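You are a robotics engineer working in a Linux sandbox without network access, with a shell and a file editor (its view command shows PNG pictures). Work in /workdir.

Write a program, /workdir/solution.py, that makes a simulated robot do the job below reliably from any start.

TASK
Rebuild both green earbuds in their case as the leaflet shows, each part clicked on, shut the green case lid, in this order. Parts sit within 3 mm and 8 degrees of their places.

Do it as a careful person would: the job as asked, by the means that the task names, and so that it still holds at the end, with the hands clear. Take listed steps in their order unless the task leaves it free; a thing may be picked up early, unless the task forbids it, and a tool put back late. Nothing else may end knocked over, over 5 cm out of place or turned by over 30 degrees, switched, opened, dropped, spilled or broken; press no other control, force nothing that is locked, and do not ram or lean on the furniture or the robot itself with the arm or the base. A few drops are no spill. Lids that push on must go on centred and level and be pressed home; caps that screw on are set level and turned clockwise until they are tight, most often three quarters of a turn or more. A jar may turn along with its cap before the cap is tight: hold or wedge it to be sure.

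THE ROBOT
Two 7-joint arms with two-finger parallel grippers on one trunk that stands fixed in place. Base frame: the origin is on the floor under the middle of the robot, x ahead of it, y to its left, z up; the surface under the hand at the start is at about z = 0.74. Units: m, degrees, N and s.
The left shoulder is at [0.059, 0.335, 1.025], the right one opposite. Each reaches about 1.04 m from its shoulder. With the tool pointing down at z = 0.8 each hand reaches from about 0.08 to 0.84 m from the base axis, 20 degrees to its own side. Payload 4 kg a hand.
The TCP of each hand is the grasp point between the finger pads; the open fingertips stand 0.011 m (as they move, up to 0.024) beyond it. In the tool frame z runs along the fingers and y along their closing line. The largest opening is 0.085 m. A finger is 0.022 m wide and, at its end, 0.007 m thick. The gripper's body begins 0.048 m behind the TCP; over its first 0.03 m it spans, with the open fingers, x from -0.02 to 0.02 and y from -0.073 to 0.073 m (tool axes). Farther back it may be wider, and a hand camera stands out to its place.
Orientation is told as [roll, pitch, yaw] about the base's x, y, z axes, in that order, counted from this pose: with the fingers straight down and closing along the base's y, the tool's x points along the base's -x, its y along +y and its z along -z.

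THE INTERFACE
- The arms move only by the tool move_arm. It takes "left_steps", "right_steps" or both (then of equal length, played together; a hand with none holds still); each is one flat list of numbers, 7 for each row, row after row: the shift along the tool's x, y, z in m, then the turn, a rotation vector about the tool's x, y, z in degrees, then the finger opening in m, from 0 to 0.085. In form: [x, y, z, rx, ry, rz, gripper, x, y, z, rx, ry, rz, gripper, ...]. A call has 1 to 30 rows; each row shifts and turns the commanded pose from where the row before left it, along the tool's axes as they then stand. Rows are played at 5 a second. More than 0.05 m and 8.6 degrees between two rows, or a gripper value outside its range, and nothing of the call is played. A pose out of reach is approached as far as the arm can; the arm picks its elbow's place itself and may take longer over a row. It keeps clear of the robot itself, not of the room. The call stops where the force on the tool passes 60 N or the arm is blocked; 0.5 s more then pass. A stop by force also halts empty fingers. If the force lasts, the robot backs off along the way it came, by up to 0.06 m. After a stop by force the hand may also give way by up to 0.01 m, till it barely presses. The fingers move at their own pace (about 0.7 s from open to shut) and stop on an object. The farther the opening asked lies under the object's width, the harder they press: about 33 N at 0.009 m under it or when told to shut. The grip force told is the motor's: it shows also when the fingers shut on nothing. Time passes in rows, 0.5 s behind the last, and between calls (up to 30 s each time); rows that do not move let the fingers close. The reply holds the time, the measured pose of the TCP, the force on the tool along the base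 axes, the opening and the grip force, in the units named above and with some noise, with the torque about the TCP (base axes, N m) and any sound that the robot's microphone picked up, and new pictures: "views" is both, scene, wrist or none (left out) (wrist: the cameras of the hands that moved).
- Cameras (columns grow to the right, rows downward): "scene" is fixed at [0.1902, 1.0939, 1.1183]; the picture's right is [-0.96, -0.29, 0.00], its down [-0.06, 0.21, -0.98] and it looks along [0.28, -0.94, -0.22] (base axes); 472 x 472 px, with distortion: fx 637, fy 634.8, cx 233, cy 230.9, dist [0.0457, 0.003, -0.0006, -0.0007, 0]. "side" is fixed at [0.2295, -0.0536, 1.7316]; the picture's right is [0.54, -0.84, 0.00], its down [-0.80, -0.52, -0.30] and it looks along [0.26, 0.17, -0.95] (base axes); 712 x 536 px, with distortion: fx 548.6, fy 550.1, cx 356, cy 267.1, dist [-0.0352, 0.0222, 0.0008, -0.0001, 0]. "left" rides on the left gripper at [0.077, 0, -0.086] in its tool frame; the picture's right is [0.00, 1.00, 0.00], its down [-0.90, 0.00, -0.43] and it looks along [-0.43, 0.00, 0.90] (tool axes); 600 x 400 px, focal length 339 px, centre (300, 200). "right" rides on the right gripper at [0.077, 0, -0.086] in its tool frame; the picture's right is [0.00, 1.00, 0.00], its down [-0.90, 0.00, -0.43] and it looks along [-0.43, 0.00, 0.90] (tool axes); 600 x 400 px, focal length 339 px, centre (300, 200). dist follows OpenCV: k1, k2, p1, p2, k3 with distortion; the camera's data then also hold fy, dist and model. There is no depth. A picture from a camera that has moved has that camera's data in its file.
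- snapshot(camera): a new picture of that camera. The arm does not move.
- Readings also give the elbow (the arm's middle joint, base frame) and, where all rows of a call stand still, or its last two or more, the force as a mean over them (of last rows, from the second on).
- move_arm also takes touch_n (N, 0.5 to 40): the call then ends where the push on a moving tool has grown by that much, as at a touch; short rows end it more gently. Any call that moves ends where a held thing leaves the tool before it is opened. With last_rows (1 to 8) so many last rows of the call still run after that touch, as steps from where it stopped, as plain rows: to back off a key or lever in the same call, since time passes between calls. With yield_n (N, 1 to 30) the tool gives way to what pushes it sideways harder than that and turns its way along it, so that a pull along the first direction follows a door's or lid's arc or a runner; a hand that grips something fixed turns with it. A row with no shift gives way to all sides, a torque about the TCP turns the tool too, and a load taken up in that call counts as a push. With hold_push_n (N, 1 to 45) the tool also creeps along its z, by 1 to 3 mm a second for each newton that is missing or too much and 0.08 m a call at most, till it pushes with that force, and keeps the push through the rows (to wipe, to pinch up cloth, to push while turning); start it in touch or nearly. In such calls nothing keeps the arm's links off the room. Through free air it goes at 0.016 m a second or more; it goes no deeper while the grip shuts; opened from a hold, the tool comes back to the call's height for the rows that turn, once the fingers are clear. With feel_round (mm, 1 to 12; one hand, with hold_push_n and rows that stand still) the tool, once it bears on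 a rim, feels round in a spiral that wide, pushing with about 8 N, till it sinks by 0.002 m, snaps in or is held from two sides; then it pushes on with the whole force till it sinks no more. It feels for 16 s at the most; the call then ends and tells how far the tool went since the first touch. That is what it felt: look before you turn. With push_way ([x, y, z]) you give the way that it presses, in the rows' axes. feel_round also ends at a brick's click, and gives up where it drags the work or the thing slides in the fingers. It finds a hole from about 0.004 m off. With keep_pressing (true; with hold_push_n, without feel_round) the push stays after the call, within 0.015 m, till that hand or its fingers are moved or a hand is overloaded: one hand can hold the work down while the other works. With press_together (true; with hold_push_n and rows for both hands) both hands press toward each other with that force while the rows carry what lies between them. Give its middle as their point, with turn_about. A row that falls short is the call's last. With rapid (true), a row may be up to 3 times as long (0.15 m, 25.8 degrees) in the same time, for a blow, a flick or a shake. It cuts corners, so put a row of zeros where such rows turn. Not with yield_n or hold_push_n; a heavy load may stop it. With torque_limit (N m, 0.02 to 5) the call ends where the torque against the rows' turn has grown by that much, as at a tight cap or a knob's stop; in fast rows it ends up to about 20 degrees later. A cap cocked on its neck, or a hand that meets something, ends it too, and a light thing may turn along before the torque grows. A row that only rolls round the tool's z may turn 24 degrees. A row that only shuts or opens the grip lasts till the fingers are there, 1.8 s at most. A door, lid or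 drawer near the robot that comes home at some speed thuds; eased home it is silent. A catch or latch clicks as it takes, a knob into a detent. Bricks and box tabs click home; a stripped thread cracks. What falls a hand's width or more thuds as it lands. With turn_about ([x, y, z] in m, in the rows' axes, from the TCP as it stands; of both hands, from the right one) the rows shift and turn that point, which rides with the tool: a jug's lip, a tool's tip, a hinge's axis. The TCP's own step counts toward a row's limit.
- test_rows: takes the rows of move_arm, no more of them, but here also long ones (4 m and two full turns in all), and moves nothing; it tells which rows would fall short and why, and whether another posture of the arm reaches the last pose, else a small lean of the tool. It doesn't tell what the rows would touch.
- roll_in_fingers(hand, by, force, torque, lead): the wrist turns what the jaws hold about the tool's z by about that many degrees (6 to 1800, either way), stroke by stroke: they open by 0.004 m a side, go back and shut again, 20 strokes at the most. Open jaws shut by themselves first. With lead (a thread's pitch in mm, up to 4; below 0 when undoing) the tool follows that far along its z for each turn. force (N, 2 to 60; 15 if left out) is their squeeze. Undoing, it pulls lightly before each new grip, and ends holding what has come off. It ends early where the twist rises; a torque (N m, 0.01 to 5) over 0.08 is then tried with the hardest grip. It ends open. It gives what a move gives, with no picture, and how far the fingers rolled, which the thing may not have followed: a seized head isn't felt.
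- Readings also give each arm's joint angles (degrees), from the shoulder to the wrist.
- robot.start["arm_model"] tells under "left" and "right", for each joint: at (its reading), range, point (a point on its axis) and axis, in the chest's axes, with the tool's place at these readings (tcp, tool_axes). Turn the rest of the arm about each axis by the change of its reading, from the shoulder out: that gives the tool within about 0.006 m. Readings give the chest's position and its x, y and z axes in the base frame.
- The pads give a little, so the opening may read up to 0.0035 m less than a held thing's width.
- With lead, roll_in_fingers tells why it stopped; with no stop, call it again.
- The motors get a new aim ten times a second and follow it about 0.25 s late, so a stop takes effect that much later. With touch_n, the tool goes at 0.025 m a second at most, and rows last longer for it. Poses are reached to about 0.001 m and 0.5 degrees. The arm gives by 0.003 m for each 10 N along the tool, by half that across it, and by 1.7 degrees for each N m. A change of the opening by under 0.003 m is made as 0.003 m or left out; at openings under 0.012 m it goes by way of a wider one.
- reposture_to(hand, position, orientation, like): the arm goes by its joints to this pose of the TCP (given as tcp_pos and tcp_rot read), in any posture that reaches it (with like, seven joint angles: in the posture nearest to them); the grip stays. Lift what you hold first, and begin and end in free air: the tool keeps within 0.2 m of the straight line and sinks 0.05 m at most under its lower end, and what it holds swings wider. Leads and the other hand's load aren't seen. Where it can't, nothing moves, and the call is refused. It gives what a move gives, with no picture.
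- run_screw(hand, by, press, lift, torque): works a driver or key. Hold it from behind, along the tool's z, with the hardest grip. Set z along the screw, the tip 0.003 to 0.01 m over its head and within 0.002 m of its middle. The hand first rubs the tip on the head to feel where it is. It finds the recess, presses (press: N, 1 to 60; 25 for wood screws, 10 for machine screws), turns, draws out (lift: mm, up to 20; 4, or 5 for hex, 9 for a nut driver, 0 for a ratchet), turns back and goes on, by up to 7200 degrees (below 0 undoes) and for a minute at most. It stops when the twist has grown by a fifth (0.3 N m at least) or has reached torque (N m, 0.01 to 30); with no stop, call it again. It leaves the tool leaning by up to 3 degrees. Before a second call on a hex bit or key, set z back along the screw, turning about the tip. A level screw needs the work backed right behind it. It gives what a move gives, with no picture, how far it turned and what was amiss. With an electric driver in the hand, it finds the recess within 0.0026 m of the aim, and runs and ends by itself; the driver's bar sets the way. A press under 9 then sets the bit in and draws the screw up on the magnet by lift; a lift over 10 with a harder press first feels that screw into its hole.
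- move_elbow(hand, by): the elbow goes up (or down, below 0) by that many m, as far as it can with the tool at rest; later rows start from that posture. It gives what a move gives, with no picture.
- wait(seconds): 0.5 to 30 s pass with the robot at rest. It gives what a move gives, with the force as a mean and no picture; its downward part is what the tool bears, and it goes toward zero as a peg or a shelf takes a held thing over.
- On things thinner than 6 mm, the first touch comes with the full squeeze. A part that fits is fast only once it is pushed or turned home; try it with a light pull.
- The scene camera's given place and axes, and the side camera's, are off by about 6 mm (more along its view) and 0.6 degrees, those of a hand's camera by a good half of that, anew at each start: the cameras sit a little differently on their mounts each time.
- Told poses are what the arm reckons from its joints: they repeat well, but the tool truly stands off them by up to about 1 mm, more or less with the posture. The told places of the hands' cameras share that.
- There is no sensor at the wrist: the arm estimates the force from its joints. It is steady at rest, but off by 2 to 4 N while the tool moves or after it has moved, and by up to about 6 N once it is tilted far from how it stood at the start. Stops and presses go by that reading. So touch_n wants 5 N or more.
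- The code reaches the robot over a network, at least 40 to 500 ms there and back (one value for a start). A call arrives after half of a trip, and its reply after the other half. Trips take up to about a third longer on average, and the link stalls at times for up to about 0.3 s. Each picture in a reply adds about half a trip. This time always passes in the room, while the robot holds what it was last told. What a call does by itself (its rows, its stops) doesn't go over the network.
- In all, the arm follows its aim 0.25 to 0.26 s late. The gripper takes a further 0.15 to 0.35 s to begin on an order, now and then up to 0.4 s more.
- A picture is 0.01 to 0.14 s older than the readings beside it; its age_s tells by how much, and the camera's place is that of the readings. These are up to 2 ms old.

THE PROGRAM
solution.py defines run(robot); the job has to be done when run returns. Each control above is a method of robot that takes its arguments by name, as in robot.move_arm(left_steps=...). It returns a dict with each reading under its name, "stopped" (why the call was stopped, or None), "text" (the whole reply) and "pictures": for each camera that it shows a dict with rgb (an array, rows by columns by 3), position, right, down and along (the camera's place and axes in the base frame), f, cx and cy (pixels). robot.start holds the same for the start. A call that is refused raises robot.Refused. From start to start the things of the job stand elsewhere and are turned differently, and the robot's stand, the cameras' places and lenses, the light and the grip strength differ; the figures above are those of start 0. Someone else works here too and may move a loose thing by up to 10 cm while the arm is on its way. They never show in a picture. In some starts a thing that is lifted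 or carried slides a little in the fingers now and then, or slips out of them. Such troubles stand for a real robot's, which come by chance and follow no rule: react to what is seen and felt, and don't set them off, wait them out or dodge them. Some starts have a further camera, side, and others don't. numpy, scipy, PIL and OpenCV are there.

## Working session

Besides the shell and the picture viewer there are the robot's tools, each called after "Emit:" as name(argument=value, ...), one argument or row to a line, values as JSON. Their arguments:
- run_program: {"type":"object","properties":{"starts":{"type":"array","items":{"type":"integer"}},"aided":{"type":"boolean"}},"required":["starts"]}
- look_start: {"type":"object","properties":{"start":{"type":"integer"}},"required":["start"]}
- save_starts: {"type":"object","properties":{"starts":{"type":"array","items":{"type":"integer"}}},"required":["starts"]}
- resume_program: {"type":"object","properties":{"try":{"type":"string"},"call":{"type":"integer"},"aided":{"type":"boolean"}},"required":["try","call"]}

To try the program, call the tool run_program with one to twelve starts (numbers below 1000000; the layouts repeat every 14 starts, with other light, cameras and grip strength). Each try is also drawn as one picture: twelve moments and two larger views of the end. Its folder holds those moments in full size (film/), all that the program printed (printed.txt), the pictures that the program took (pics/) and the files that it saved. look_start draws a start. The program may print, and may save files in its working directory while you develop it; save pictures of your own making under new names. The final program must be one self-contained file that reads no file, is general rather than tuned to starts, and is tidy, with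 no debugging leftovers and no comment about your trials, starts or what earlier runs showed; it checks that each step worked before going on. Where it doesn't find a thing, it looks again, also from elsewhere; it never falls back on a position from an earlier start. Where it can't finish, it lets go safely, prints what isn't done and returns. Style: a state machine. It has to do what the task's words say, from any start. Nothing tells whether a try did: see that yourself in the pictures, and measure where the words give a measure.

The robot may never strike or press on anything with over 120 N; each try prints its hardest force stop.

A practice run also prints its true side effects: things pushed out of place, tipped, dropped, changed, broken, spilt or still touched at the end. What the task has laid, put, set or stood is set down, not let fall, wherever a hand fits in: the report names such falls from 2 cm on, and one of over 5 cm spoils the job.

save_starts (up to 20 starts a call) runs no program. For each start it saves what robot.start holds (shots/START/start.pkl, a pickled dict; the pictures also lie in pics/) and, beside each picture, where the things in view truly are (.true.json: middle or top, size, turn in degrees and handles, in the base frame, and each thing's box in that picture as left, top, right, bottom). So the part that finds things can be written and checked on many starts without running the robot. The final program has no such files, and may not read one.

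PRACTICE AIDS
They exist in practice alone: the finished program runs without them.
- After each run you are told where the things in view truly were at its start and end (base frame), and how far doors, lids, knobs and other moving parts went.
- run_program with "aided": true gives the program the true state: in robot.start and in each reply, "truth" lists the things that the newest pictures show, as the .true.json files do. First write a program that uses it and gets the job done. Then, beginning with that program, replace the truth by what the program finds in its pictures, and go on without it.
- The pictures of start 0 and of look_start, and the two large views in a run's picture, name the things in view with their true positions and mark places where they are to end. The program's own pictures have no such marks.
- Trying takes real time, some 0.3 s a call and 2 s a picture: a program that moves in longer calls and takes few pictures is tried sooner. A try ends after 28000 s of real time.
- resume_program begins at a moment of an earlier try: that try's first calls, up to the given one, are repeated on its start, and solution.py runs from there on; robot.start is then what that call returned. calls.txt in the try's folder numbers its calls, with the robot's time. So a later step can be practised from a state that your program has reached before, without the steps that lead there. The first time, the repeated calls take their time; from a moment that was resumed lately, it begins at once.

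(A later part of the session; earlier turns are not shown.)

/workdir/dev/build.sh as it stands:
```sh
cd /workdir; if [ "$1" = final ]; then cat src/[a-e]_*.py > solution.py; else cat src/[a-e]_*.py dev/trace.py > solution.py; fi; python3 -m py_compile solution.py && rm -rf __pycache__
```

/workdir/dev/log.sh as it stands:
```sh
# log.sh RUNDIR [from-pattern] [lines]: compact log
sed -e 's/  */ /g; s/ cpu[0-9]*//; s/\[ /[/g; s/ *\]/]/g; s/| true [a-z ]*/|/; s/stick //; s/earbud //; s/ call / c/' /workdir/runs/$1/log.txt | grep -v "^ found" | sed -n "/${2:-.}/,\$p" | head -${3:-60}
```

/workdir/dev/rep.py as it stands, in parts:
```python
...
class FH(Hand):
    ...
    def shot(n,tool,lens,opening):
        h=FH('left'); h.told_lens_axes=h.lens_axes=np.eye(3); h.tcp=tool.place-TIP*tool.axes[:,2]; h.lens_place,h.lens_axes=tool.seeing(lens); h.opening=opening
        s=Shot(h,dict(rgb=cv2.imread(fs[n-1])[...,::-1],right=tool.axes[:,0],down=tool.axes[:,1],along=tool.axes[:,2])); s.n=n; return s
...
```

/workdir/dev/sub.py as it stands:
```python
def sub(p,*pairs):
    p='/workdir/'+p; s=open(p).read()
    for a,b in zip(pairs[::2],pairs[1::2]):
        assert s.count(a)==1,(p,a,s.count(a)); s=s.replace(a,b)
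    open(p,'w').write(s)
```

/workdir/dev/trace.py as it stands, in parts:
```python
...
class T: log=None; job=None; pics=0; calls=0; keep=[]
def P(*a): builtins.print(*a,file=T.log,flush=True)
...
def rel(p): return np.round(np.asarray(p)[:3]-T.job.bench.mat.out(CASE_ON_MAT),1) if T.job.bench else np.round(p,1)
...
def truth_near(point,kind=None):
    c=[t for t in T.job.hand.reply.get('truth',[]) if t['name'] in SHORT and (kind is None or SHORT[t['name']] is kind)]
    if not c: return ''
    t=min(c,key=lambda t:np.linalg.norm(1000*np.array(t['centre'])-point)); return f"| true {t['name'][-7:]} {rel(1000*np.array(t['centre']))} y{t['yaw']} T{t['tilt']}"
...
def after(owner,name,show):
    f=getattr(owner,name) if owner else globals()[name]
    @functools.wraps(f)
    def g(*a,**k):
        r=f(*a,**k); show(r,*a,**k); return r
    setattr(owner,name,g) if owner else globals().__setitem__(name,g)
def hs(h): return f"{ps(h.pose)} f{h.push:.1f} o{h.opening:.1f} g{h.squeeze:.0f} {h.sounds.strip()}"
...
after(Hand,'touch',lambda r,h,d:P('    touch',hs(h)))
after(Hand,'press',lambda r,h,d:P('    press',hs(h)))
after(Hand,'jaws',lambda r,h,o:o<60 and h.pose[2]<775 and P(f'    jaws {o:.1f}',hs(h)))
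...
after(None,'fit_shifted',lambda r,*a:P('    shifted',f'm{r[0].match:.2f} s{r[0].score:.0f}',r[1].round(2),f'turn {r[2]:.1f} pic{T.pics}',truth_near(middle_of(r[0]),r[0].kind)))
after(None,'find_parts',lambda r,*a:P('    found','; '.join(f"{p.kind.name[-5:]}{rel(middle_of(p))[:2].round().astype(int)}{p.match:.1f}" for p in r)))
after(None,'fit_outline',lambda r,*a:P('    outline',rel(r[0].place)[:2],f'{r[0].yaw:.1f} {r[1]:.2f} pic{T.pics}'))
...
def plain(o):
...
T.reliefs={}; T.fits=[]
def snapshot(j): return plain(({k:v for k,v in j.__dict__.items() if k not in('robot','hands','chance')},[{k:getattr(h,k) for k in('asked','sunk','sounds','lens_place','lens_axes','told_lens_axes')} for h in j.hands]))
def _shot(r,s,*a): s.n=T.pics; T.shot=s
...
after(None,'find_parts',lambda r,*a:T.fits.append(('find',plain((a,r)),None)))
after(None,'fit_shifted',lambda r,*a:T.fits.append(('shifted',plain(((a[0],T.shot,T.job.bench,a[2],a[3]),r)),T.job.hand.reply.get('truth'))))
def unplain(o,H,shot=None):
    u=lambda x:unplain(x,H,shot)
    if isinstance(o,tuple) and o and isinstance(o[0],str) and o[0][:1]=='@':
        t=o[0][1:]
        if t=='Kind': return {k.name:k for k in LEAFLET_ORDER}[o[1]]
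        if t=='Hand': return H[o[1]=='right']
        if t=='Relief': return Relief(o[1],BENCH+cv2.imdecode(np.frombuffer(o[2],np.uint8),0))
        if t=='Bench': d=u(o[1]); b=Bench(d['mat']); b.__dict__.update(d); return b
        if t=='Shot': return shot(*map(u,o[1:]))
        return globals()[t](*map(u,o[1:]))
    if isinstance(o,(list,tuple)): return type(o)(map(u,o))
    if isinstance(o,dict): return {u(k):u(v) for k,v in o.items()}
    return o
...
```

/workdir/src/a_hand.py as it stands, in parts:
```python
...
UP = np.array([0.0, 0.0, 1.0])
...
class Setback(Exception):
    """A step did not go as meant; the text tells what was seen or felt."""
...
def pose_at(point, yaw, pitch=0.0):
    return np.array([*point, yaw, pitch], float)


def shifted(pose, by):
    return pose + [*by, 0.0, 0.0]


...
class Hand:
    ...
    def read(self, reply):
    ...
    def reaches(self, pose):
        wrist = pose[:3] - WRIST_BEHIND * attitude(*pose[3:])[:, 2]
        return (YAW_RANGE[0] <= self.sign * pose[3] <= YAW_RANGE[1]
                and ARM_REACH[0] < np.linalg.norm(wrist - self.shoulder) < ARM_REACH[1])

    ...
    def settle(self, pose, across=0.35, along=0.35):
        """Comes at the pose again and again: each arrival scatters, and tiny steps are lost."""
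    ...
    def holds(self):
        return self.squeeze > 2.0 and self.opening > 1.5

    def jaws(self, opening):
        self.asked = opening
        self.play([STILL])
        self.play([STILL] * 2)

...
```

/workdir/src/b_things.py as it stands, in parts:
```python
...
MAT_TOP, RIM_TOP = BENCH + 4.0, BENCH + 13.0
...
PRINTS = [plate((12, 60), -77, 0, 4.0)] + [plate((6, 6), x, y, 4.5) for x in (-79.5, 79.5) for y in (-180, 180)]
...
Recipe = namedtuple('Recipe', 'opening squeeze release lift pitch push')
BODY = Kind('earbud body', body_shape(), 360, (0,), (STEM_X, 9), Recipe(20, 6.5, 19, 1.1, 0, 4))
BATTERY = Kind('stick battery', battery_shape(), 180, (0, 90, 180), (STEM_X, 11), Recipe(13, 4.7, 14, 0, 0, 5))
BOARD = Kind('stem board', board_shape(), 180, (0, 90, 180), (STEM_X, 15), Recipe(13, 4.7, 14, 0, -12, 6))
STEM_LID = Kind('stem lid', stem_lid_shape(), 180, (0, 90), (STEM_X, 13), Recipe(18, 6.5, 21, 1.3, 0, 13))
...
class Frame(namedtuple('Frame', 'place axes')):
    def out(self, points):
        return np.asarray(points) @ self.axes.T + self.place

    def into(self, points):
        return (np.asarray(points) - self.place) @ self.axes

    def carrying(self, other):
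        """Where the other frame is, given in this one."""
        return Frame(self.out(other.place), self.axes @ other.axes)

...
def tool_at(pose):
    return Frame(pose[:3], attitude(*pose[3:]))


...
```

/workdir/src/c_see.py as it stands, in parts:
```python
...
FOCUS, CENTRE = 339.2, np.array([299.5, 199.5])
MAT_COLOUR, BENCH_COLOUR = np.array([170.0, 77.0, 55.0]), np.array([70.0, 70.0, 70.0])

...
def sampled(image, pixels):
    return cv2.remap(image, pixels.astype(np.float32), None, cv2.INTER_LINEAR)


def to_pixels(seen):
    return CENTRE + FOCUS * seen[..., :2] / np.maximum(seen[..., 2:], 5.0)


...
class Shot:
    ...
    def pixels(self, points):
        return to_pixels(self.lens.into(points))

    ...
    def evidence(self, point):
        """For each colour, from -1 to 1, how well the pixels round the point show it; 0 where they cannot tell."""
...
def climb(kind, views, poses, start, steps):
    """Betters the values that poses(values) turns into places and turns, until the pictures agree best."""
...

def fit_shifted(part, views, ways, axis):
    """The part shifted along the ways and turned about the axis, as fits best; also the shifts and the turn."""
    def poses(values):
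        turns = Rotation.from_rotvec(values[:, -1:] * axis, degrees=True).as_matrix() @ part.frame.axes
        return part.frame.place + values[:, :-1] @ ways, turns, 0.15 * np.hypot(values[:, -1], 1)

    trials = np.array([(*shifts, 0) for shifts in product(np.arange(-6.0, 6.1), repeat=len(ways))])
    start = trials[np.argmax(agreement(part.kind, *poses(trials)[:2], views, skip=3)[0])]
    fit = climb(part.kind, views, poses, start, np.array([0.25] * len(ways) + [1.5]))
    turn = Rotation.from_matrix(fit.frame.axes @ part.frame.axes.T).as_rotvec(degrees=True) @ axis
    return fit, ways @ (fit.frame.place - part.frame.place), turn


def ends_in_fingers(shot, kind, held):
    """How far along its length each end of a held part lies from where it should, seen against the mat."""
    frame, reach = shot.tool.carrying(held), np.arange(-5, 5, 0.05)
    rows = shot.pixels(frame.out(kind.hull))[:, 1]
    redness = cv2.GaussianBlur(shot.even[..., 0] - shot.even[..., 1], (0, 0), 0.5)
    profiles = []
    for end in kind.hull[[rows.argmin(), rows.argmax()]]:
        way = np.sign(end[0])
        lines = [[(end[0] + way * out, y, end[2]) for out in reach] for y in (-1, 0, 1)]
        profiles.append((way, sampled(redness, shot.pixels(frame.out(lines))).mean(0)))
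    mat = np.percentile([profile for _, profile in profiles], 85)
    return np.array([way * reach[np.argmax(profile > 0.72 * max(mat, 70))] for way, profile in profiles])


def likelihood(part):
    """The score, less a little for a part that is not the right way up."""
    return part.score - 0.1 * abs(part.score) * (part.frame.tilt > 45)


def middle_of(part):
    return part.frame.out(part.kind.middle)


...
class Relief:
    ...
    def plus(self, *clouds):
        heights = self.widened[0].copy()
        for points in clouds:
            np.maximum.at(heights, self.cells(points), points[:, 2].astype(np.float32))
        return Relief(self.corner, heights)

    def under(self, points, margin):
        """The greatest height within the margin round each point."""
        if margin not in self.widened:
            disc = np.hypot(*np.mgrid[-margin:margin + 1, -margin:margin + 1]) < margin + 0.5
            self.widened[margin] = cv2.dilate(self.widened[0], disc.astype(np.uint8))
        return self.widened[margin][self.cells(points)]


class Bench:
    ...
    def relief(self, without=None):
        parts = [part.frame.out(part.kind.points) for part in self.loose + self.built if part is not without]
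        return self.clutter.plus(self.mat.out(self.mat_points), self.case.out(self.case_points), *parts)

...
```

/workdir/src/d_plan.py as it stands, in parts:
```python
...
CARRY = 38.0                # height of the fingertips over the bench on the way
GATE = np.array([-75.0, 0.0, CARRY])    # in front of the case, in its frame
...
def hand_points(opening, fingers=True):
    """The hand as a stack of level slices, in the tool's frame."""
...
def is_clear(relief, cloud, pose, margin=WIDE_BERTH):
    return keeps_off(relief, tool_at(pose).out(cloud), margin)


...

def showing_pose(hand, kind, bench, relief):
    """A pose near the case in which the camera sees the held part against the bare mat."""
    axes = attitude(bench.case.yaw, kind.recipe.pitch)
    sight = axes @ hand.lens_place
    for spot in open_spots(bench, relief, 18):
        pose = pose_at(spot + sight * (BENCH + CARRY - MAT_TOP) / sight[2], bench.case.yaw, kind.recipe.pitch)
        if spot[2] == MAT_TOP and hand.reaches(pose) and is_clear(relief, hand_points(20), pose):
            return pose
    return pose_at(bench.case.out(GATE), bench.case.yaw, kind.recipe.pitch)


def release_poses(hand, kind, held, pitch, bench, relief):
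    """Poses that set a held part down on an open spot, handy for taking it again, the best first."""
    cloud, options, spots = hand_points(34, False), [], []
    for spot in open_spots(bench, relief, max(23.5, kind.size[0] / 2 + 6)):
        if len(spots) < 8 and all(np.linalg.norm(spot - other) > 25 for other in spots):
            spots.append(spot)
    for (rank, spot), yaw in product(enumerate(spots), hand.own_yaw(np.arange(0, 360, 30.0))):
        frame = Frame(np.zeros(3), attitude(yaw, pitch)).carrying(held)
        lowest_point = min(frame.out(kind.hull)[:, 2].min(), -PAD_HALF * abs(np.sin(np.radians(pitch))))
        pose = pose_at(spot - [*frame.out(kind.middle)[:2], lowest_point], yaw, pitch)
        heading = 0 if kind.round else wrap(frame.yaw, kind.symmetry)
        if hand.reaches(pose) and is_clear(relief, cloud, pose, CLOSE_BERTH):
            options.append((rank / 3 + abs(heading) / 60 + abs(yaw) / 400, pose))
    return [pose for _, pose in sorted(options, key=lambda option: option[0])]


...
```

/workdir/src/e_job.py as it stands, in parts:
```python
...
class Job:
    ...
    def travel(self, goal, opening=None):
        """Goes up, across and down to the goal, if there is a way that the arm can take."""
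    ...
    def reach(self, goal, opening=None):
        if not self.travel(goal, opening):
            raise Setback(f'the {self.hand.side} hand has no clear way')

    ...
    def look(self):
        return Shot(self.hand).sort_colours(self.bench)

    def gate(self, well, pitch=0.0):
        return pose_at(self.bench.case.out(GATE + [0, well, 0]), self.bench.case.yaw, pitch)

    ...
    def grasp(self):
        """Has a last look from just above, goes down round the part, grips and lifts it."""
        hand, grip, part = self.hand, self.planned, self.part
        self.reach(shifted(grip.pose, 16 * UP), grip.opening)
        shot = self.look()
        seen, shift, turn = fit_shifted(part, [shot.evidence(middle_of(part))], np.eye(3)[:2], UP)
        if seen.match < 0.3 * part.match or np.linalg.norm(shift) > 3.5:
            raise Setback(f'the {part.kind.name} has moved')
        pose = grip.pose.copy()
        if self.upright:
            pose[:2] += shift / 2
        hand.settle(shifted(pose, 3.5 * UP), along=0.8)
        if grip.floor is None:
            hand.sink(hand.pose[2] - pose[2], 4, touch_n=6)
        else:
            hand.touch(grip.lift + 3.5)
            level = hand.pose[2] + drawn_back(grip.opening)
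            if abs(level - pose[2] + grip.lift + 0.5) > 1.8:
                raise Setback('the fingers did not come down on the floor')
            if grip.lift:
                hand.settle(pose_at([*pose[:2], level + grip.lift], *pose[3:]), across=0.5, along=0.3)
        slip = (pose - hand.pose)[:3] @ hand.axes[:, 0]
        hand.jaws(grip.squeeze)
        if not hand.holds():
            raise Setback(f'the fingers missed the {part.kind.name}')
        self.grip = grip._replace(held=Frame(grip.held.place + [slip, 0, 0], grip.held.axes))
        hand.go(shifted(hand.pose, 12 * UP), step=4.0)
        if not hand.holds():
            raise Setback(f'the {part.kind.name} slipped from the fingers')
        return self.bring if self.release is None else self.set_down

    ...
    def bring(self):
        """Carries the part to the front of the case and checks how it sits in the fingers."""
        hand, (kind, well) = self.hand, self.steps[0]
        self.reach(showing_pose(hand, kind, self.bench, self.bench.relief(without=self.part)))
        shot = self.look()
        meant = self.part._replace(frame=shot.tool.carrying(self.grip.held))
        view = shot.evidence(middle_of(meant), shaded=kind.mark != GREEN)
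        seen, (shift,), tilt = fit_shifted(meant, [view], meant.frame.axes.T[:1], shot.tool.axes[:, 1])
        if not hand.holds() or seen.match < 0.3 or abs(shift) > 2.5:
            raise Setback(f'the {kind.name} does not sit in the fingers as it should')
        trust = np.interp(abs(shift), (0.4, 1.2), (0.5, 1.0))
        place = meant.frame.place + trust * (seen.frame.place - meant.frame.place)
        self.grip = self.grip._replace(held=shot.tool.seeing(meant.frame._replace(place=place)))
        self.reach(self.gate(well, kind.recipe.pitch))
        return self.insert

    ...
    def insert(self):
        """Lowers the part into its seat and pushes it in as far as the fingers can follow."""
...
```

Emit:
resume_program(
  try="028_start2",
  call=488,
  aided=true,
)

```text
start 2: the program crashed; ended at 2167 s after 1203 calls; force stops 0; side effects: none; picture: runs/030_start2/film.png
truly, at the start (base frame, m): earbud body middle [0.639, 0.098, 0.745], turned -34.0 degrees; earbud body middle [0.65, 0.257, 0.742], turned 164.0 degrees; stick battery middle [0.531, 0.089, 0.746], turned -69.0 degrees; stem board middle [0.516, 0.186, 0.745], turned -78.0 degrees; stem lid middle [0.599, 0.182, 0.747], turned -104.0 degrees; earbud speaker middle [0.412, 0.099, 0.743], turned 166.0 degrees; earbud dome middle [0.594, -0.082, 0.751], turned 101.0 degrees; soft ear tip middle [0.397, 0.156, 0.744], turned -42.0 degrees; stick battery middle [0.477, -0.054, 0.746], turned -82.0 degrees; stem board middle [0.531, -0.029, 0.746], turned -108.0 degrees; stem lid middle [0.546, -0.127, 0.747], turned -85.0 degrees; earbud speaker middle [0.591, -0.232, 0.743], turned -107.0 degrees; earbud dome middle [0.417, -0.143, 0.747], turned 17.0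 degrees; soft ear tip middle [0.495, 0.114, 0.748], turned -8.0 degrees; green case lid middle [0.611, 0.03, 0.777], turned to 106.0 degrees (shut 0.0, open 106.0); green earbud case middle [0.558, 0.03, 0.748], turned -90.0 degrees
truly, at the end (base frame, m): earbud body middle [0.56, 0.017, 0.751], turned -180.0 degrees; earbud body middle [0.56, 0.044, 0.751], turned -180.0 degrees; stick battery middle [0.57, 0.017, 0.753], turned 1.0 degrees; stem board middle [0.516, 0.186, 0.745], turned -78.0 degrees; stem lid middle [0.599, 0.182, 0.747], turned -104.0 degrees; earbud speaker middle [0.412, 0.099, 0.743], turned 166.0 degrees; earbud dome middle [0.594, -0.082, 0.751], turned 101.0 degrees; soft ear tip middle [0.397, 0.156, 0.744], turned -42.0 degrees; stick battery middle [0.57, 0.044, 0.753], turned 1.0 degrees; stem board middle [0.498, 0.029, 0.747], turned 0.0 degrees; stem lid middle [0.546, -0.127, 0.747], turned -85.0 degrees; earbud speaker middle [0.591, -0.232, 0.743], turned -107.0 degrees; earbud dome middle [0.417, -0.143, 0.747], turned 17.0 degrees; soft ear tip middle [0.495, 0.114, 0.748], turned -8.0 degrees; green case lid middle [0.612, 0.031, 0.777], turned to 106.0 degrees (shut 0.0, open 106.0); green earbud case middle [0.559, 0.03, 0.748], turned -90.0 degrees
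truly, parts that move: green case lid turns from 0 (shut) to 106 (open) degrees: 106 at the start, 106 to 106 on the way, 106 at the end
Not done: the stem board of the left earbud.
Not done: the stem board of the right earbud.
Not done: the stem lid of the left earbud.
Not done: the stem lid of the right earbud.
Not done: the speaker of the left earbud.
Not done: the speaker of the right earbud.
Not done: the dome of the left earbud.
Not done: the dome of the right earbud.
Not done: the ear tip of the left earbud.
Not done: the ear tip of the right earbud.
Not done: shutting the lid.
Traceback (most recent call last):
  File "solution.py", line 1590, in run
    pickle.dump((T.keep,T.fits),open('states.pkl','wb'))
    ~~~~~~~~~~~^^^^^^^^^^^^^^^^^^^^^^^^^^^^^^^^^^^^^^^^^
AttributeError: Can't get local object 'resumed.<locals>.<lambda>'
```

```bash
cd /workdir; grep -v "^    \|^   (" runs/030_start2/log.txt | cut -c1-200 | grep -v "Not done"; grep "^   (" runs/030_start2/log.txt | grep -v "T[0-3]z"; grep "seen\|grip" runs/030_start2/log.txt | head -20
```

```text
lost [-1. -1.  3.] 90
study r stem board call 366 t1149 cpu1
grasp r stem board call 379 t1162 cpu3
setback the stem board has moved
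lost [-1. -1.  3.] 90
study r stem board call 390 t1178 cpu3
grasp r stem board call 402 t1190 cpu5
setback the stem board has moved
lost [-1. -1.  3.] 90
study r stem board call 413 t1206 cpu5
grasp r stem board call 425 t1217 cpu7
setback the stem board has moved
lost [-1. -1.  3.] 90
study r stem board call 436 t1234 cpu7
grasp r stem board call 448 t1246 cpu9
setback the stem board has moved
lost [-1. -1.  3.] 90
study r stem board call 460 t1264 cpu9
grasp r stem board call 472 t1275 cpu11
setback the stem board has moved
lost [-1. -1.  3.] 90
study r stem board call 483 t1291 cpu11
grasp r stem board call 495 t1303 cpu13
setback the stem board has moved
lost [-1. -1.  3.] 90
study r stem board call 506 t1320 cpu13
grasp r stem board call 518 t1331 cpu15
setback the stem board has moved
lost [-1. -1.  3.] 90
study r stem board call 529 t1348 cpu15
grasp r stem board call 541 t1359 cpu17
setback the stem board has moved
lost [-1. -1.  3.] 90
study r stem board call 553 t1377 cpu17
grasp r stem board call 565 t1388 cpu18
setback the stem board has moved
lost [-1. -1.  3.] 90
study r stem board call 576 t1405 cpu19
grasp r stem board call 588 t1416 cpu20
setback the stem board has moved
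lost [-1. -1.  3.] 90
study r stem board call 599 t1433 cpu20
grasp r stem board call 611 t1444 cpu22
setback the stem board has moved
lost [-1. -1.  3.] 90
study r stem board call 622 t1461 cpu22
grasp r stem board call 634 t1472 cpu24
setback the stem board has moved
lost [-1. -1.  3.] 90
study r stem board call 646 t1490 cpu24
grasp r stem board call 658 t1500 cpu26
setback the stem board has moved
lost [-1. -1.  3.] 90
study r stem board call 669 t1518 cpu27
grasp r stem board call 681 t1529 cpu28
setback the stem board has moved
lost [-1. -1.  3.] 90
study r stem board call 692 t1546 cpu29
grasp r stem board call 704 t1557 cpu30
setback the stem board has moved
lost [-1. -1.  3.] 90
study r stem board call 715 t1574 cpu31
grasp r stem board call 727 t1585 cpu32
setback the stem board has moved
lost [-1. -1.  3.] 90
study r stem board call 739 t1604 cpu33
grasp r stem board call 751 t1615 cpu34
setback the stem board has moved
lost [-1. -1.  3.] 90
study r stem board call 762 t1632 cpu35
grasp r stem board call 774 t1643 cpu36
setback the stem board has moved
lost [-1. -1.  3.] 90
study r stem board call 785 t1660 cpu36
grasp r stem board call 797 t1670 cpu38
setback the stem board has moved
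lost [-1. -1.  3.] 90
study r stem board call 808 t1688 cpu38
grasp r stem board call 820 t1698 cpu40
setback the stem board has moved
lost [-1. -1.  3.] 90
study r stem board call 832 t1716 cpu40
grasp r stem board call 844 t1727 cpu42
setback the stem board has moved
lost [-1. -1.  3.] 90
study r stem board call 855 t1744 cpu42
grasp r stem board call 867 t1755 cpu44
setback the stem board has moved
lost [-1. -1.  3.] 90
study r stem board call 878 t1772 cpu44
grasp r stem board call 890 t1783 cpu46
setback the stem board has moved
lost [-1. -1.  3.] 90
study r stem board call 901 t1800 cpu46
grasp r stem board call 913 t1810 cpu48
setback the stem board has moved
lost [-1. -1.  3.] 90
study r stem board call 925 t1828 cpu48
grasp r stem board call 937 t1839 cpu50
setback the stem board has moved
lost [-1. -1.  3.] 90
study r stem board call 948 t1856 cpu51
grasp r stem board call 960 t1867 cpu53
setback the stem board has moved
lost [-1. -1.  3.] 90
study r stem board call 971 t1884 cpu53
grasp r stem board call 983 t1895 cpu55
setback the stem board has moved
lost [-1. -1.  3.] 90
study r stem board call 994 t1912 cpu55
grasp r stem board call 1006 t1924 cpu57
setback the stem board has moved
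lost [-1. -1.  3.] 90
study r stem board call 1018 t1942 cpu57
grasp r stem board call 1030 t1952 cpu59
setback the stem board has moved
lost [-1. -1.  3.] 90
study r stem board call 1041 t1970 cpu60
grasp r stem board call 1053 t1981 cpu62
setback the stem board has moved
lost [-1. -1.  3.] 90
study r stem board call 1064 t1998 cpu62
grasp r stem board call 1076 t2009 cpu64
setback the stem board has moved
lost [-1. -1.  3.] 90
study r stem board call 1087 t2026 cpu64
grasp r stem board call 1099 t2037 cpu66
setback the stem board has moved
lost [-1. -1.  3.] 90
study r stem board call 1111 t2055 cpu66
grasp r stem board call 1123 t2066 cpu68
setback the stem board has moved
lost [-1. -1.  3.] 90
study r stem board call 1134 t2083 cpu68
grasp r stem board call 1146 t2094 cpu70
setback the stem board has moved
lost [-1. -1.  3.] 90
study r stem board call 1157 t2112 cpu70
grasp r stem board call 1169 t2123 cpu72
setback the stem board has moved
lost [-1. -1.  3.] 90
study r stem board call 1180 t2139 cpu72
grasp r stem board call 1192 t2150 cpu74
setback the stem board has moved
(-12, 4.0, 0, 0) T1z0g8 T0z0g6 T1z-0g6 T1z0g12
(-12, 4.0, -1.3, 0) T4z1g6 T0z0g6 T3z0g5 T6z1g6
(-20, 4.0, 0, 0) T0z-0g5 T0z1g7 T0z0g6 T0z1g6
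(-20, 4.0, -1.3, 0) T0z-0g5 T0z1g5 T1z0g6 T1z1g6
(-30, 4.0, 0, 0) T13z1g6 T5z1g10 T4z1g10 MISS
(-6, 4.0, 0, 0) T5z1g11 T20z2g6 T6z0g6
   (-12, 4.0, -1.3, 0) T4z1g6 f1.5 o5.9 g6 dz0.2
   (-30, 4.0, 0, 0) T13z1g6 f4.5 o6.2 g5 dz-0.0
   (-6, 4.0, 0, 0) T5z1g11 f3.1 o5.9 g11 dz-0.1
   (-30, 4.0, 0, 0) T5z1g10 f3.9 o5.9 g11 dz-0.1
   (-6, 4.0, 0, 0) T20z2g6 f2.9 o6.2 g6 dz-0.3
   (-30, 4.0, 0, 0) T4z1g10 f2.9 o5.9 g10 dz-0.1
   (-6, 4.0, 0, 0) T6z0g6 f2.9 o5.9 g6 dz0.1
   (-12, 4.0, -1.3, 0) T6z1g6 f0.5 o5.9 g6 dz0.0
   (-30, 4.0, 0, 0) MISS f3.1 o3.9 g0 dz-0.4
    seen stem board [-60.   -0.8   7.5] y179 t91 s22 m0.64 False 3 pic49 | true m board [-60.   -0.9   7. ] y0.0 T90
    grip right [-60.    4.9   7. ] y-91 p-12 o28.5 sq17.3 floor None held [-6.8  0.   0.9] -> [-69.3 -57.7  13.7] y-90 p62
    seen stem board [-60.   -0.8   7.8] y180 t91 s21 m0.61 False 3 pic54 | true m board [-60.   -0.9   7. ] y0.0 T90
    grip right [-60.    4.8   7. ] y-90 p-12 o28.5 sq17.3 floor None held [-6.8 -0.   0.6] -> [-69.3 -57.4  13.7] y-90 p62
    seen stem board [-60.2  -1.    7.8] y180 t91 s19 m0.56 False 3 pic59 | true m board [-60.   -0.9   7. ] y0.0 T90
    grip right [-60.2   4.6   7. ] y-90 p-12 o28.5 sq17.3 floor None held [-6.8 -0.   0.6] -> [-69.3 -57.4  13.7] y-90 p62
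    seen stem board [-60.   -0.9   7.8] y180 t90 s22 m0.64 False 3 pic64 | true m board [-60.   -0.9   7. ] y0.0 T90
    grip right [-59.9   4.7   7. ] y-90 p-12 o28.6 sq17.3 floor None held [-6.8 -0.   0.6] -> [-69.3 -57.4  13.7] y-90 p62
    seen stem board [-59.9  -0.9   7.8] y180 t91 s21 m0.61 False 3 pic70 | true m board [-60.   -0.9   7. ] y0.0 T90
    grip right [-59.9   4.8   7. ] y-90 p-12 o28.5 sq17.3 floor None held [-6.8 -0.   0.6] -> [-69.3 -57.4  13.7] y-90 p62
    seen stem board [-60.   -1.    7.6] y180 t91 s22 m0.65 False 3 pic75 | true m board [-60.   -0.9   7. ] y0.0 T90
    grip right [-59.9   4.6   7. ] y-90 p-12 o28.5 sq17.3 floor None held [-6.8  0.   0.8] -> [-69.3 -57.6  13.7] y-90 p62
    seen stem board [-60.   -0.8   7.7] y180 t91 s22 m0.65 False 3 pic80 | true m board [-60.   -0.9   7. ] y0.0 T90
    grip right [-59.9   4.8   7. ] y-90 p-12 o28.5 sq17.3 floor None held [-6.8  0.   0.7] -> [-69.3 -57.5  13.7] y-90 p62
    seen stem board [-60.   -0.9   7.6] y179 t91 s23 m0.66 False 3 pic85 | true m board [-60.   -0.9   7. ] y0.0 T90
    grip right [-60.    4.8   7. ] y-91 p-12 o28.5 sq17.3 floor None held [-6.8 -0.   0.8] -> [-69.3 -57.6  13.7] y-90 p62
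    seen stem board [-60.   -0.8   7.8] y180 t91 s22 m0.63 False 3 pic91 | true m board [-60.   -0.9   7. ] y0.0 T90
    grip right [-60.    4.9   7. ] y-90 p-12 o28.5 sq17.3 floor None held [-6.8 -0.   0.6] -> [-69.3 -57.4  13.7] y-90 p62
    seen stem board [-60.   -0.9   8.1] y180 t91 s24 m0.67 False 3 pic96 | true m board [-60.   -0.9   7. ] y0.0 T90
    grip right [-60.    6.3   6.7] y-90 p-12 o28.5 sq17.3 floor None held [-8.4 -0.   0.3] -> [-69.3 -56.4  13.7] y-90 p62
```

```bash
cd /workdir; grep -B4 "has moved" runs/028_start*/log.txt | grep "seen\|shifted" | cut -c1-150; python3 - <<'E'
import sys; sys.path.insert(0,'dev')
from sub import sub
sub('dev/trace.py',"if k not in('robot','hands','chance')","if k not in('robot','hands','chance','wake')",
"after(None,'find_parts',lambda r,*a:P(","after(None,'slide_in_fingers',lambda r,*a:P('    inhand',np.round(r,2),f'pic{T.pics}',truth_near(a[0].tool.place,a[1]),rel(a[0].tool.carrying(a[2]).out(a[1].middle))))\nafter(None,'find_parts',lambda r,*a:P(")
sub('src/b_things.py',"Recipe(13, 4.7, 14, 0, -12, 6)","Recipe(13, 4.0, 14, 0, -18, 6)","Recipe(13, 4.7, 14, 0, 0, 5)","Recipe(13, 4.2, 14, 0, 0, 5)")
s=open('src/c_see.py').read()
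a=s.index('def ends_in_fingers'); b=s.index('def likelihood(')
s=s[:a]+'''def end_lines(kind, frame, lens):
    """Two short lines along a part, outward through the ends of its outline as seen from the lens."""
    rows = to_pixels(lens.into(frame.out(kind.hull)))[:, 1]
    ends = kind.hull[[rows.argmin(), rows.argmax()]] * [1, 0, 1]
    return frame.out(ends[:, None] + np.sign(ends[:, None] * [1, 0, 0]) * END_REACH[:, None])


def slide_in_fingers(shot, kind, held):
    """How far toward the camera's far side each end of a held part shows, against the red of the mat."""
    lines = end_lines(kind, shot.tool.carrying(held), shot.lens)
    redness = cv2.blur(shot.even[..., 0] - shot.even[..., 1], (5, 1))
    rises = gaussian_filter1d(sampled(redness, shot.pixels(lines)), 4, axis=1, order=1)
    return np.where(rises.max(1) > 1.5, END_REACH[rises.argmax(1)] * [-1, 1], np.inf)


'''+s[b:]
s=s.replace("MAT_COLOUR, BENCH_COLOUR =","END_REACH = np.arange(-4.5, 4.5, 0.1)\nMAT_COLOUR, BENCH_COLOUR =")
a=s.index('def fit_shifted'); b=s.index('def end_lines')
s=s[:a]+'''def fit_shifted(part, views):
    """The part shifted over the floor as fits best."""
    def poses(values):
        return part.frame.place + values @ np.eye(2, 3), np.tile(part.frame.axes, (len(values), 1, 1)), 0.0

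    return climb(part.kind, views, poses, np.zeros(2), np.full(2, 0.25))


'''+s[b:]
open('src/c_see.py','w').write(s)
s=open('src/d_plan.py').read()
a=s.index('def showing_pose'); b=s.index('def release_poses')
s=s[:a]+'''def showing_pose(hand, kind, held, bench, relief):
    """A pose near the case in which both ends of the held part show against the bare mat, if there is one."""
    marked = relief.plus(bench.mat.out(PRINTS[0] + UP))
    for x, y in sorted(product(range(-110, -39, 5), range(-150, 151, 10)), key=lambda spot: np.hypot(spot[0] - GATE[0], spot[1])):
        pose = pose_at(bench.case.out([x, y, CARRY]), bench.case.yaw, kind.recipe.pitch)
        lens = tool_at(pose).carrying(Frame(hand.lens_place, hand.lens_axes))
        rays = end_lines(kind, tool_at(pose).carrying(held), lens)[:, len(END_REACH) // 4::5] - lens.place
        behind = lens.place + rays * (MAT_TOP - lens.place[2]) / rays[..., 2:]
        bare = np.all(marked.under(behind, 4) == MAT_TOP) and np.all(marked.under(behind, 0) == MAT_TOP)
        if bare and hand.reaches(pose) and is_clear(relief, hand_points(20), pose):
            return pose
    return None


'''+s[b:]
open('src/d_plan.py','w').write(s)
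s=open('src/e_job.py').read()
a=s.index('        shot = self.look()\n        seen, shift, turn'); b=s.index('        hand.settle(shifted(pose, 3.5')
s=s[:a]+'''        pose = grip.pose
        if self.upright:
            seen = fit_shifted(part, [self.look().evidence(middle_of(part))])
            shift = seen.frame.place - part.frame.place
            if seen.match < 0.3 or np.linalg.norm(shift) > 2.5:
                raise Setback(f'the {part.kind.name} has moved')
            pose = shifted(pose, shift / 2)
'''+s[b:]
a=s.index('        self.reach(showing_pose('); b=s.index('        self.reach(self.gate(well, kind.recipe.pitch))\n        return self.insert')
s=s[:a]+'''        pose = showing_pose(hand, kind, self.grip.held, self.bench, self.bench.relief(without=self.part))
        if pose is not None and self.travel(pose):
            slide = slide_in_fingers(self.look(), kind, self.grip.held).mean()
            if not hand.holds() or abs(slide) > 1.8 and self.setbacks < 4:
                raise Setback(f'the {kind.name} has slid in the fingers')
'''+s[b:]
s=s.replace('''        slip = (pose - hand.pose)[:3] @ hand.axes[:, 0]
        hand.jaws(grip.squeeze)
''','''        hand.jaws(grip.squeeze)
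''').replace('''        self.grip = grip._replace(held=Frame(grip.held.place + [slip, 0, 0], grip.held.axes))
''','''        miss = (pose - hand.pose)[:3] @ hand.axes * [1, 0, 1]
        self.grip = grip._replace(held=Frame(grip.held.place + miss, grip.held.axes))
''')
open('src/e_job.py','w').write(s)
s=open('dev/trace.py').read()
import re
s=re.sub(r"after\(None,'fit_shifted',lambda r,\*a:P\(.*\n","after(None,'fit_shifted',lambda r,*a:P('    shifted',f'm{r.match:.2f} s{r.score:.0f}',(r.frame.place-a[0].frame.place)[:2].round(2),f'pic{T.pics}'))\n",s)
s=s.replace("plain(((a[0],T.shot,T.job.bench,a[2],a[3]),r))","plain(((a[0],T.shot,T.job.bench),r))")
s=s.replace("def unplain(","after(None,'slide_in_fingers',lambda r,*a:T.fits.append(('inhand',plain(((*a,T.job.bench),r)),T.job.hand.reply.get('truth'))))\ndef unplain(")
s=s.replace("""g{h.squeeze:.0f} {h.sounds.strip()}\"""","""g{h.squeeze:.0f} {h.reply.get('heard') or ''}\"""")
s=s.replace("after(Hand,'press',lambda r,h,d:P('    press',hs(h)))","after(Hand,'press',lambda r,h,d:P('    press',hs(h),'<',h.sounds.strip(),'>'))")
open('dev/trace.py','w').write(s)
E
sh dev/build.sh
```

```text
runs/028_start1/log.txt-    seen stem board [-61.  -20.4   5.1] y3 t180 s21 m0.27 False 3 pic104 | true m board [-61.1 -19.9   5. ] y3.0 T0
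runs/028_start1/log.txt-    shifted m0.02 s1 [ 1. -1.] turn 0.0 pic105 | true m board [-61.1 -19.9   5. ] y3.0 T0
runs/028_start2/log.txt-    seen stem board [-116.8   20.     1.1] y65 t0 s53 m0.72 True 3 pic103 | true m board [-117.4   19.4    1. ] y66.0 T0
runs/028_start2/log.txt-    shifted m0.17 s13 [-0.1   0.12] turn -0.0 pic104 | true m board [-117.4   19.4    1. ] y66.0 T0
```

Emit:
run_program(
  starts=[2,1],
  aided=true,
)

```text
start 2: the program ran to its end; ended at 1406 s after 1103 calls; force stops 0; side effects: none; picture: runs/031_start2/film.png
truly, at the start (base frame, m): earbud body middle [0.639, 0.098, 0.745], turned -34.0 degrees; earbud body middle [0.65, 0.257, 0.742], turned 164.0 degrees; stick battery middle [0.531, 0.089, 0.746], turned -69.0 degrees; stem board middle [0.516, 0.186, 0.745], turned -78.0 degrees; stem lid middle [0.599, 0.182, 0.747], turned -104.0 degrees; earbud speaker middle [0.412, 0.099, 0.743], turned 166.0 degrees; earbud dome middle [0.594, -0.082, 0.751], turned 101.0 degrees; soft ear tip middle [0.397, 0.156, 0.744], turned -42.0 degrees; stick battery middle [0.477, -0.054, 0.746], turned -82.0 degrees; stem board middle [0.531, -0.029, 0.746], turned -108.0 degrees; stem lid middle [0.546, -0.127, 0.747], turned -85.0 degrees; earbud speaker middle [0.591, -0.232, 0.743], turned -107.0 degrees; earbud dome middle [0.417, -0.143, 0.747], turned 17.0 degrees; soft ear tip middle [0.495, 0.114, 0.748], turned -8.0 degrees; green case lid middle [0.611, 0.03, 0.777], turned to 106.0 degrees (shut 0.0, open 106.0); green earbud case middle [0.558, 0.03, 0.748], turned -90.0 degrees
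truly, at the end (base frame, m): earbud body middle [0.56, 0.016, 0.751], turned 179.0 degrees; earbud body middle [0.56, 0.043, 0.751], turned 180.0 degrees; stick battery middle [0.569, 0.043, 0.753], turned 180.0 degrees; stem board middle [0.569, 0.043, 0.756], turned 179.0 degrees; stem lid middle [0.569, 0.043, 0.756], turned 180.0 degrees; earbud speaker middle [0.412, 0.099, 0.743], turned 166.0 degrees; earbud dome middle [0.594, -0.082, 0.751], turned 101.0 degrees; soft ear tip middle [0.397, 0.156, 0.744], turned -42.0 degrees; stick battery middle [0.569, 0.016, 0.753], turned 180.0 degrees; stem board middle [0.569, 0.016, 0.756], turned 179.0 degrees; stem lid middle [0.57, 0.043, 0.761], turned 0.0 degrees; earbud speaker middle [0.591, -0.232, 0.743], turned -107.0 degrees; earbud dome middle [0.417, -0.143, 0.747], turned 17.0 degrees; soft ear tip middle [0.495, 0.114, 0.748], turned -8.0 degrees; green case lid middle [0.612, 0.03, 0.777], turned to 106.0 degrees (shut 0.0, open 106.0); orange lead middle [0.42, -0.462, 0.742]
truly, parts that move: green case lid turns from 0 (shut) to 106 (open) degrees: 106 at the start, 105.9 to 106 on the way, 106 at the end
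grasp: the fingers missed the stem board
grasp: the fingers missed the stem board
press_home: the stem lid did not go home
press_home: the stem lid did not go home
No stem lid is in sight.
No stem lid is in sight.
No stem lid is in sight.
No stem lid is in sight.
Not done: the stem lid of the left earbud.
Not done: the stem lid of the right earbud.
Not done: the speaker of the left earbud.
Not done: the speaker of the right earbud.
Not done: the dome of the left earbud.
Not done: the dome of the right earbud.
Not done: the ear tip of the left earbud.
Not done: the ear tip of the right earbud.
Not done: shutting the lid.

start 1: the program ran to its end; ended at 1360 s after 1057 calls; force stops 0; side effects: none; picture: runs/031_start1/film.png
truly, at the start (base frame, m): earbud body middle [0.389, -0.254, 0.742], turned -175.0 degrees; earbud body middle [0.583, -0.386, 0.742], turned 37.0 degrees; stick battery middle [0.587, 0.039, 0.746], turned -63.0 degrees; stem board middle [0.57, -0.017, 0.745], turned -85.0 degrees; stem lid middle [0.485, -0.102, 0.747], turned -94.0 degrees; earbud speaker middle [0.342, -0.193, 0.743], turned -131.0 degrees; earbud dome middle [0.669, 0.111, 0.747], turned 68.0 degrees; soft ear tip middle [0.384, 0.0, 0.744], turned -31.0 degrees; stick battery middle [0.498, -0.226, 0.746], turned -98.0 degrees; stem board middle [0.566, -0.191, 0.748], turned -68.0 degrees; stem lid middle [0.575, -0.262, 0.747], turned -79.0 degrees; earbud speaker middle [0.491, -0.17, 0.747], turned 84.0 degrees; earbud dome middle [0.639, -0.01, 0.749], turned 52.0 degrees; soft ear tip middle [0.41, -0.195, 0.744], turned -171.0 degrees; green case lid middle [0.611, -0.12, 0.777], turned to 106.0 degrees (shut 0.0, open 106.0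); purple wide plug middle [0.531, -0.468, 0.744], turned -90.0 degrees
truly, at the end (base frame, m): earbud body middle [0.56, -0.106, 0.751], turned -179.0 degrees; earbud body middle [0.561, -0.134, 0.751], turned -180.0 degrees; stick battery middle [0.57, -0.134, 0.753], turned 0.0 degrees; stem board middle [0.57, -0.134, 0.756], turned -180.0 degrees; stem lid middle [0.57, -0.106, 0.756], turned -2.0 degrees; earbud speaker middle [0.547, -0.106, 0.756], turned -148.0 degrees; earbud dome middle [0.548, -0.134, 0.761], turned 68.0 degrees; soft ear tip middle [0.548, -0.106, 0.767], turned -36.0 degrees; stick battery middle [0.57, -0.106, 0.753], turned 1.0 degrees; stem board middle [0.57, -0.106, 0.756], turned 179.0 degrees; stem lid middle [0.57, -0.134, 0.756], turned 0.0 degrees; earbud speaker middle [0.548, -0.134, 0.755], turned 84.0 degrees; earbud dome middle [0.548, -0.106, 0.761], turned 51.0 degrees; soft ear tip middle [0.548, -0.134, 0.767], turned -166.0 degrees; green case lid middle [0.559, -0.12, 0.768], turned to -0.0 degrees (shut 0.0, open 106.0); purple lead middle [0.42, -0.494, 0.742]
truly, parts that move: green case lid turns from 0 (shut) to 106 (open) degrees: 106 at the start, 0 to 106 on the way, -0 at the end
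study: the stick battery is no longer where it was seen
Both earbuds are built and the lid is shut.
```

```bash
cd /workdir; sh dev/log.sh 031_start2 "study . stem board" 200 | grep -v "^study\|^ shifted\|^survey\|^recover" | cut -c1-130 | head -78
```

```text
 seen stem board [-42.5 156.1 5.1] y102 t0 s63 m0.83 True 3 pic61 |[-43.4 155.4 5.] y-78.0 T0
 grip left [-44.6 166.4 7.4] y102 p-18 o13.0 sq4.0 floor 744.0 held [11. -0. 0.] -> False
grasp l stem board c413 t535
 touch [-44.5 166.4 7.8] y102 p-18 f3.0 o12.9 g0 
 jaws 4.0 [-44.3 166.1 7.7] y102 p-18 f5.3 o5.9 g7 
bring l stem board c433 t562
 inhand [0.5 1.1] pic63 |[-96.4 0.4 36.] y179.0 T6 [-95.1 0.7 35.6]
insert l stem board c439 t569
 outline [-0.3 -0.4] -0.2 0.99 pic64
 touch [20.7 13.2 17.7] y-0 p-18 f3.2 o5.9 g7 
 press [20.7 13.2 17.7] y-0 p-18 f3.2 o5.9 g7 < snap >
 jaws 14.0 [20.7 13.1 17.5] y-0 p-18 f0.5 o14.0 g0 
 done pic65 |[9.6 12.4 16.] y179.0 T0
 seen stem board [-27.5 -58.7 7.3] y72 t37 s67 m0.91 False 3 pic68 |[-28.4 -59.6 6.] y-108.0 T32
 grip left [-20.2 -61. 10.6] y162 p35 o28.5 sq17.3 floor None held [-8.1 0. -0.5] -> [-60.3 -8.4 4.] y90 p0
grasp l stem board c472 t610
 jaws 17.3 [-20.5 -61.1 12.1] y162 p35 f3.1 o17.5 g0 
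!! grasp: the fingers missed the stem board
 jaws 21.5 [-20.5 -61.2 11.4] y161 p35 f0.7 o21.1 g0 
 seen stem board [-26. -58.3 7.] y73 t38 s64 m0.86 False 3 pic80 |[-26.1 -58.7 7.] y-107.0 T36
 grip right [-18.7 -60.6 10.6] y-197 p35 o27.5 sq17.3 floor None held [-8.3 -0. -0.3] -> [-59. 9.1 4.] y-90 p0
grasp r stem board c528 t685
 jaws 17.3 [-19.2 -59.7 11.8] y-197 p35 f2.7 o17.5 g1 
!! grasp: the fingers missed the stem board
 jaws 21.5 [-18.5 -60.9 10.1] y-197 p35 f0.2 o21.5 g0 
 seen stem board [-26.6 -58.6 7.3] y70 t40 s68 m0.91 False 3 pic92 |[-27.4 -59.6 7.] y-110.0 T38
 grip left [-20.8 -60.7 13.7] y160 p62 o27.5 sq17.3 floor 744.0 held [-9. 0. -1.4] -> [-60.3 -9.1 8.1] y90 p22
grasp l stem board c584 t768
 touch [-20.9 -60.7 13.9] y160 p62 f3.5 o28.1 g0 
 jaws 17.3 [-20.9 -60. 14.3] y161 p62 f3.7 o20.3 g10 
set_down l stem board c597 t789
 touch [-59.8 -8.6 8.] y90 p22 f5.1 o20.3 g9 
 jaws 29.5 [-59.9 -8.5 8.] y90 p22 f2.3 o30.0 g0 
 seen stem board [-59.9 0.7 5.1] y0 t0 s66 m0.82 True 3 pic95 |[-60.4 0.4 5.] y-180.0 T0
 grip left [-49.4 0.7 7.4] y0 p-18 o13.0 sq4.0 floor 744.0 held [11. -0. 0.] -> False
grasp l stem board c621 t819
 touch [-49.5 0.8 7.6] y0 p-18 f3.5 o13.3 g0 
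 jaws 4.0 [-49.7 0.2 7.5] y0 p-18 f5.6 o5.9 g4 
bring l stem board c637 t844
 inhand [-0.1 0.3] pic97 |[-96.4 -0.6 35.] y-180.0 T0 [-95.4 -0.2 35.4]
insert l stem board c643 t849
 outline [-0.2 -0.2] -0.2 0.98 pic98
 touch [20.6 -14. 17.9] y-0 p-18 f5.6 o5.9 g5 
 press [20.6 -14. 17.9] y-0 p-18 f5.6 o5.9 g5 < snap >
 jaws 14.0 [20. -14.1 17.7] y-0 p-18 f1.0 o14.0 g0 
 done pic99 |[9.6 -14.6 16.] y180.0 T0
 seen stem lid [39.5 152.8 7.] y76 t0 s202 m0.99 True 3 pic102 |[39.6 151.4 7.] y-104.0 T0
 grip left [39.5 152.8 5.3] y76 p0 o18.0 sq6.5 floor 744.0 held [0. 0. 1.3] -> False
grasp l stem lid c678 t890
 touch [40.1 152.9 4.] y76 p0 f3.8 o17.5 g0 
 jaws 6.5 [39.5 152.6 5.8] y76 p-0 f0.5 o9.7 g10 
bring l stem lid c694 t912
 inhand [-1. 0.5] pic104 |[-76.4 -41.6 41.] y180.0 T1 [-74.3 -40.7 40.1]
insert l stem lid c700 t919
 outline [-0.1 -0.3] -0.2 0.95 pic105
 touch [11.4 12.8 13.5] y0 p0 f5.0 o9.7 g10 
 press [12.5 12.7 11.8] y0 p-0 f13.4 o9.7 g10 < >
 jaws 21.0 [11.3 12.4 12.2] y-0 p-0 f3.7 o21.1 g0 
press_home l stem lid c723 t948
 touch [11.2 12.9 17.7] y-1 p0 f5.7 o0.0 g21 
 press [13. 11.5 16.8] y-1 p0 f22.5 o0.0 g22 < >
!! press_home: the stem lid did not go home
 seen stem lid [-11.5 -156.7 7.] y95 t0 s202 m0.99 True 3 pic117 |[-12.1 -156.7 7.] y-85.0 T0
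 grip right [-11.5 -156.7 5.3] y-85 p0 o18.0 sq6.5 floor 744.0 held [0. 0. 1.3] -> False
grasp r stem lid c782 t1019
 touch [-12.3 -156.9 3.7] y-85 p0 f2.5 o17.9 g0 
 jaws 6.5 [-11.9 -156.6 4.8] y-85 p0 f-0.5 o9.7 g10 
bring r stem lid c805 t1049
 inhand [0. 1.6] pic119 |[-73.1 40.3 40.] y-1.0 T0 [-73.6 40.3 39.6]
insert r stem lid c811 t1056
 outline [0.5 0.1] -0.0 1.00 pic120
 touch [11.3 14. 18.3] y-0 p0 f2.3 o9.7 g10 
 press [12.4 15.2 14.6] y0 p0 f14.4 o9.7 g11 < >
 jaws 21.0 [11.8 14.1 14.4] y0 p0 f-0.8 o21.1 g0 
press_home r stem lid c827 t1077
 touch [12.3 13.8 23.] y0 p-0 f3.6 o0.0 g22 
 press [12.7 14.5 22.6] y0 p-0 f24.1 o0.0 g22 < >
!! press_home: the stem lid did not go home
```

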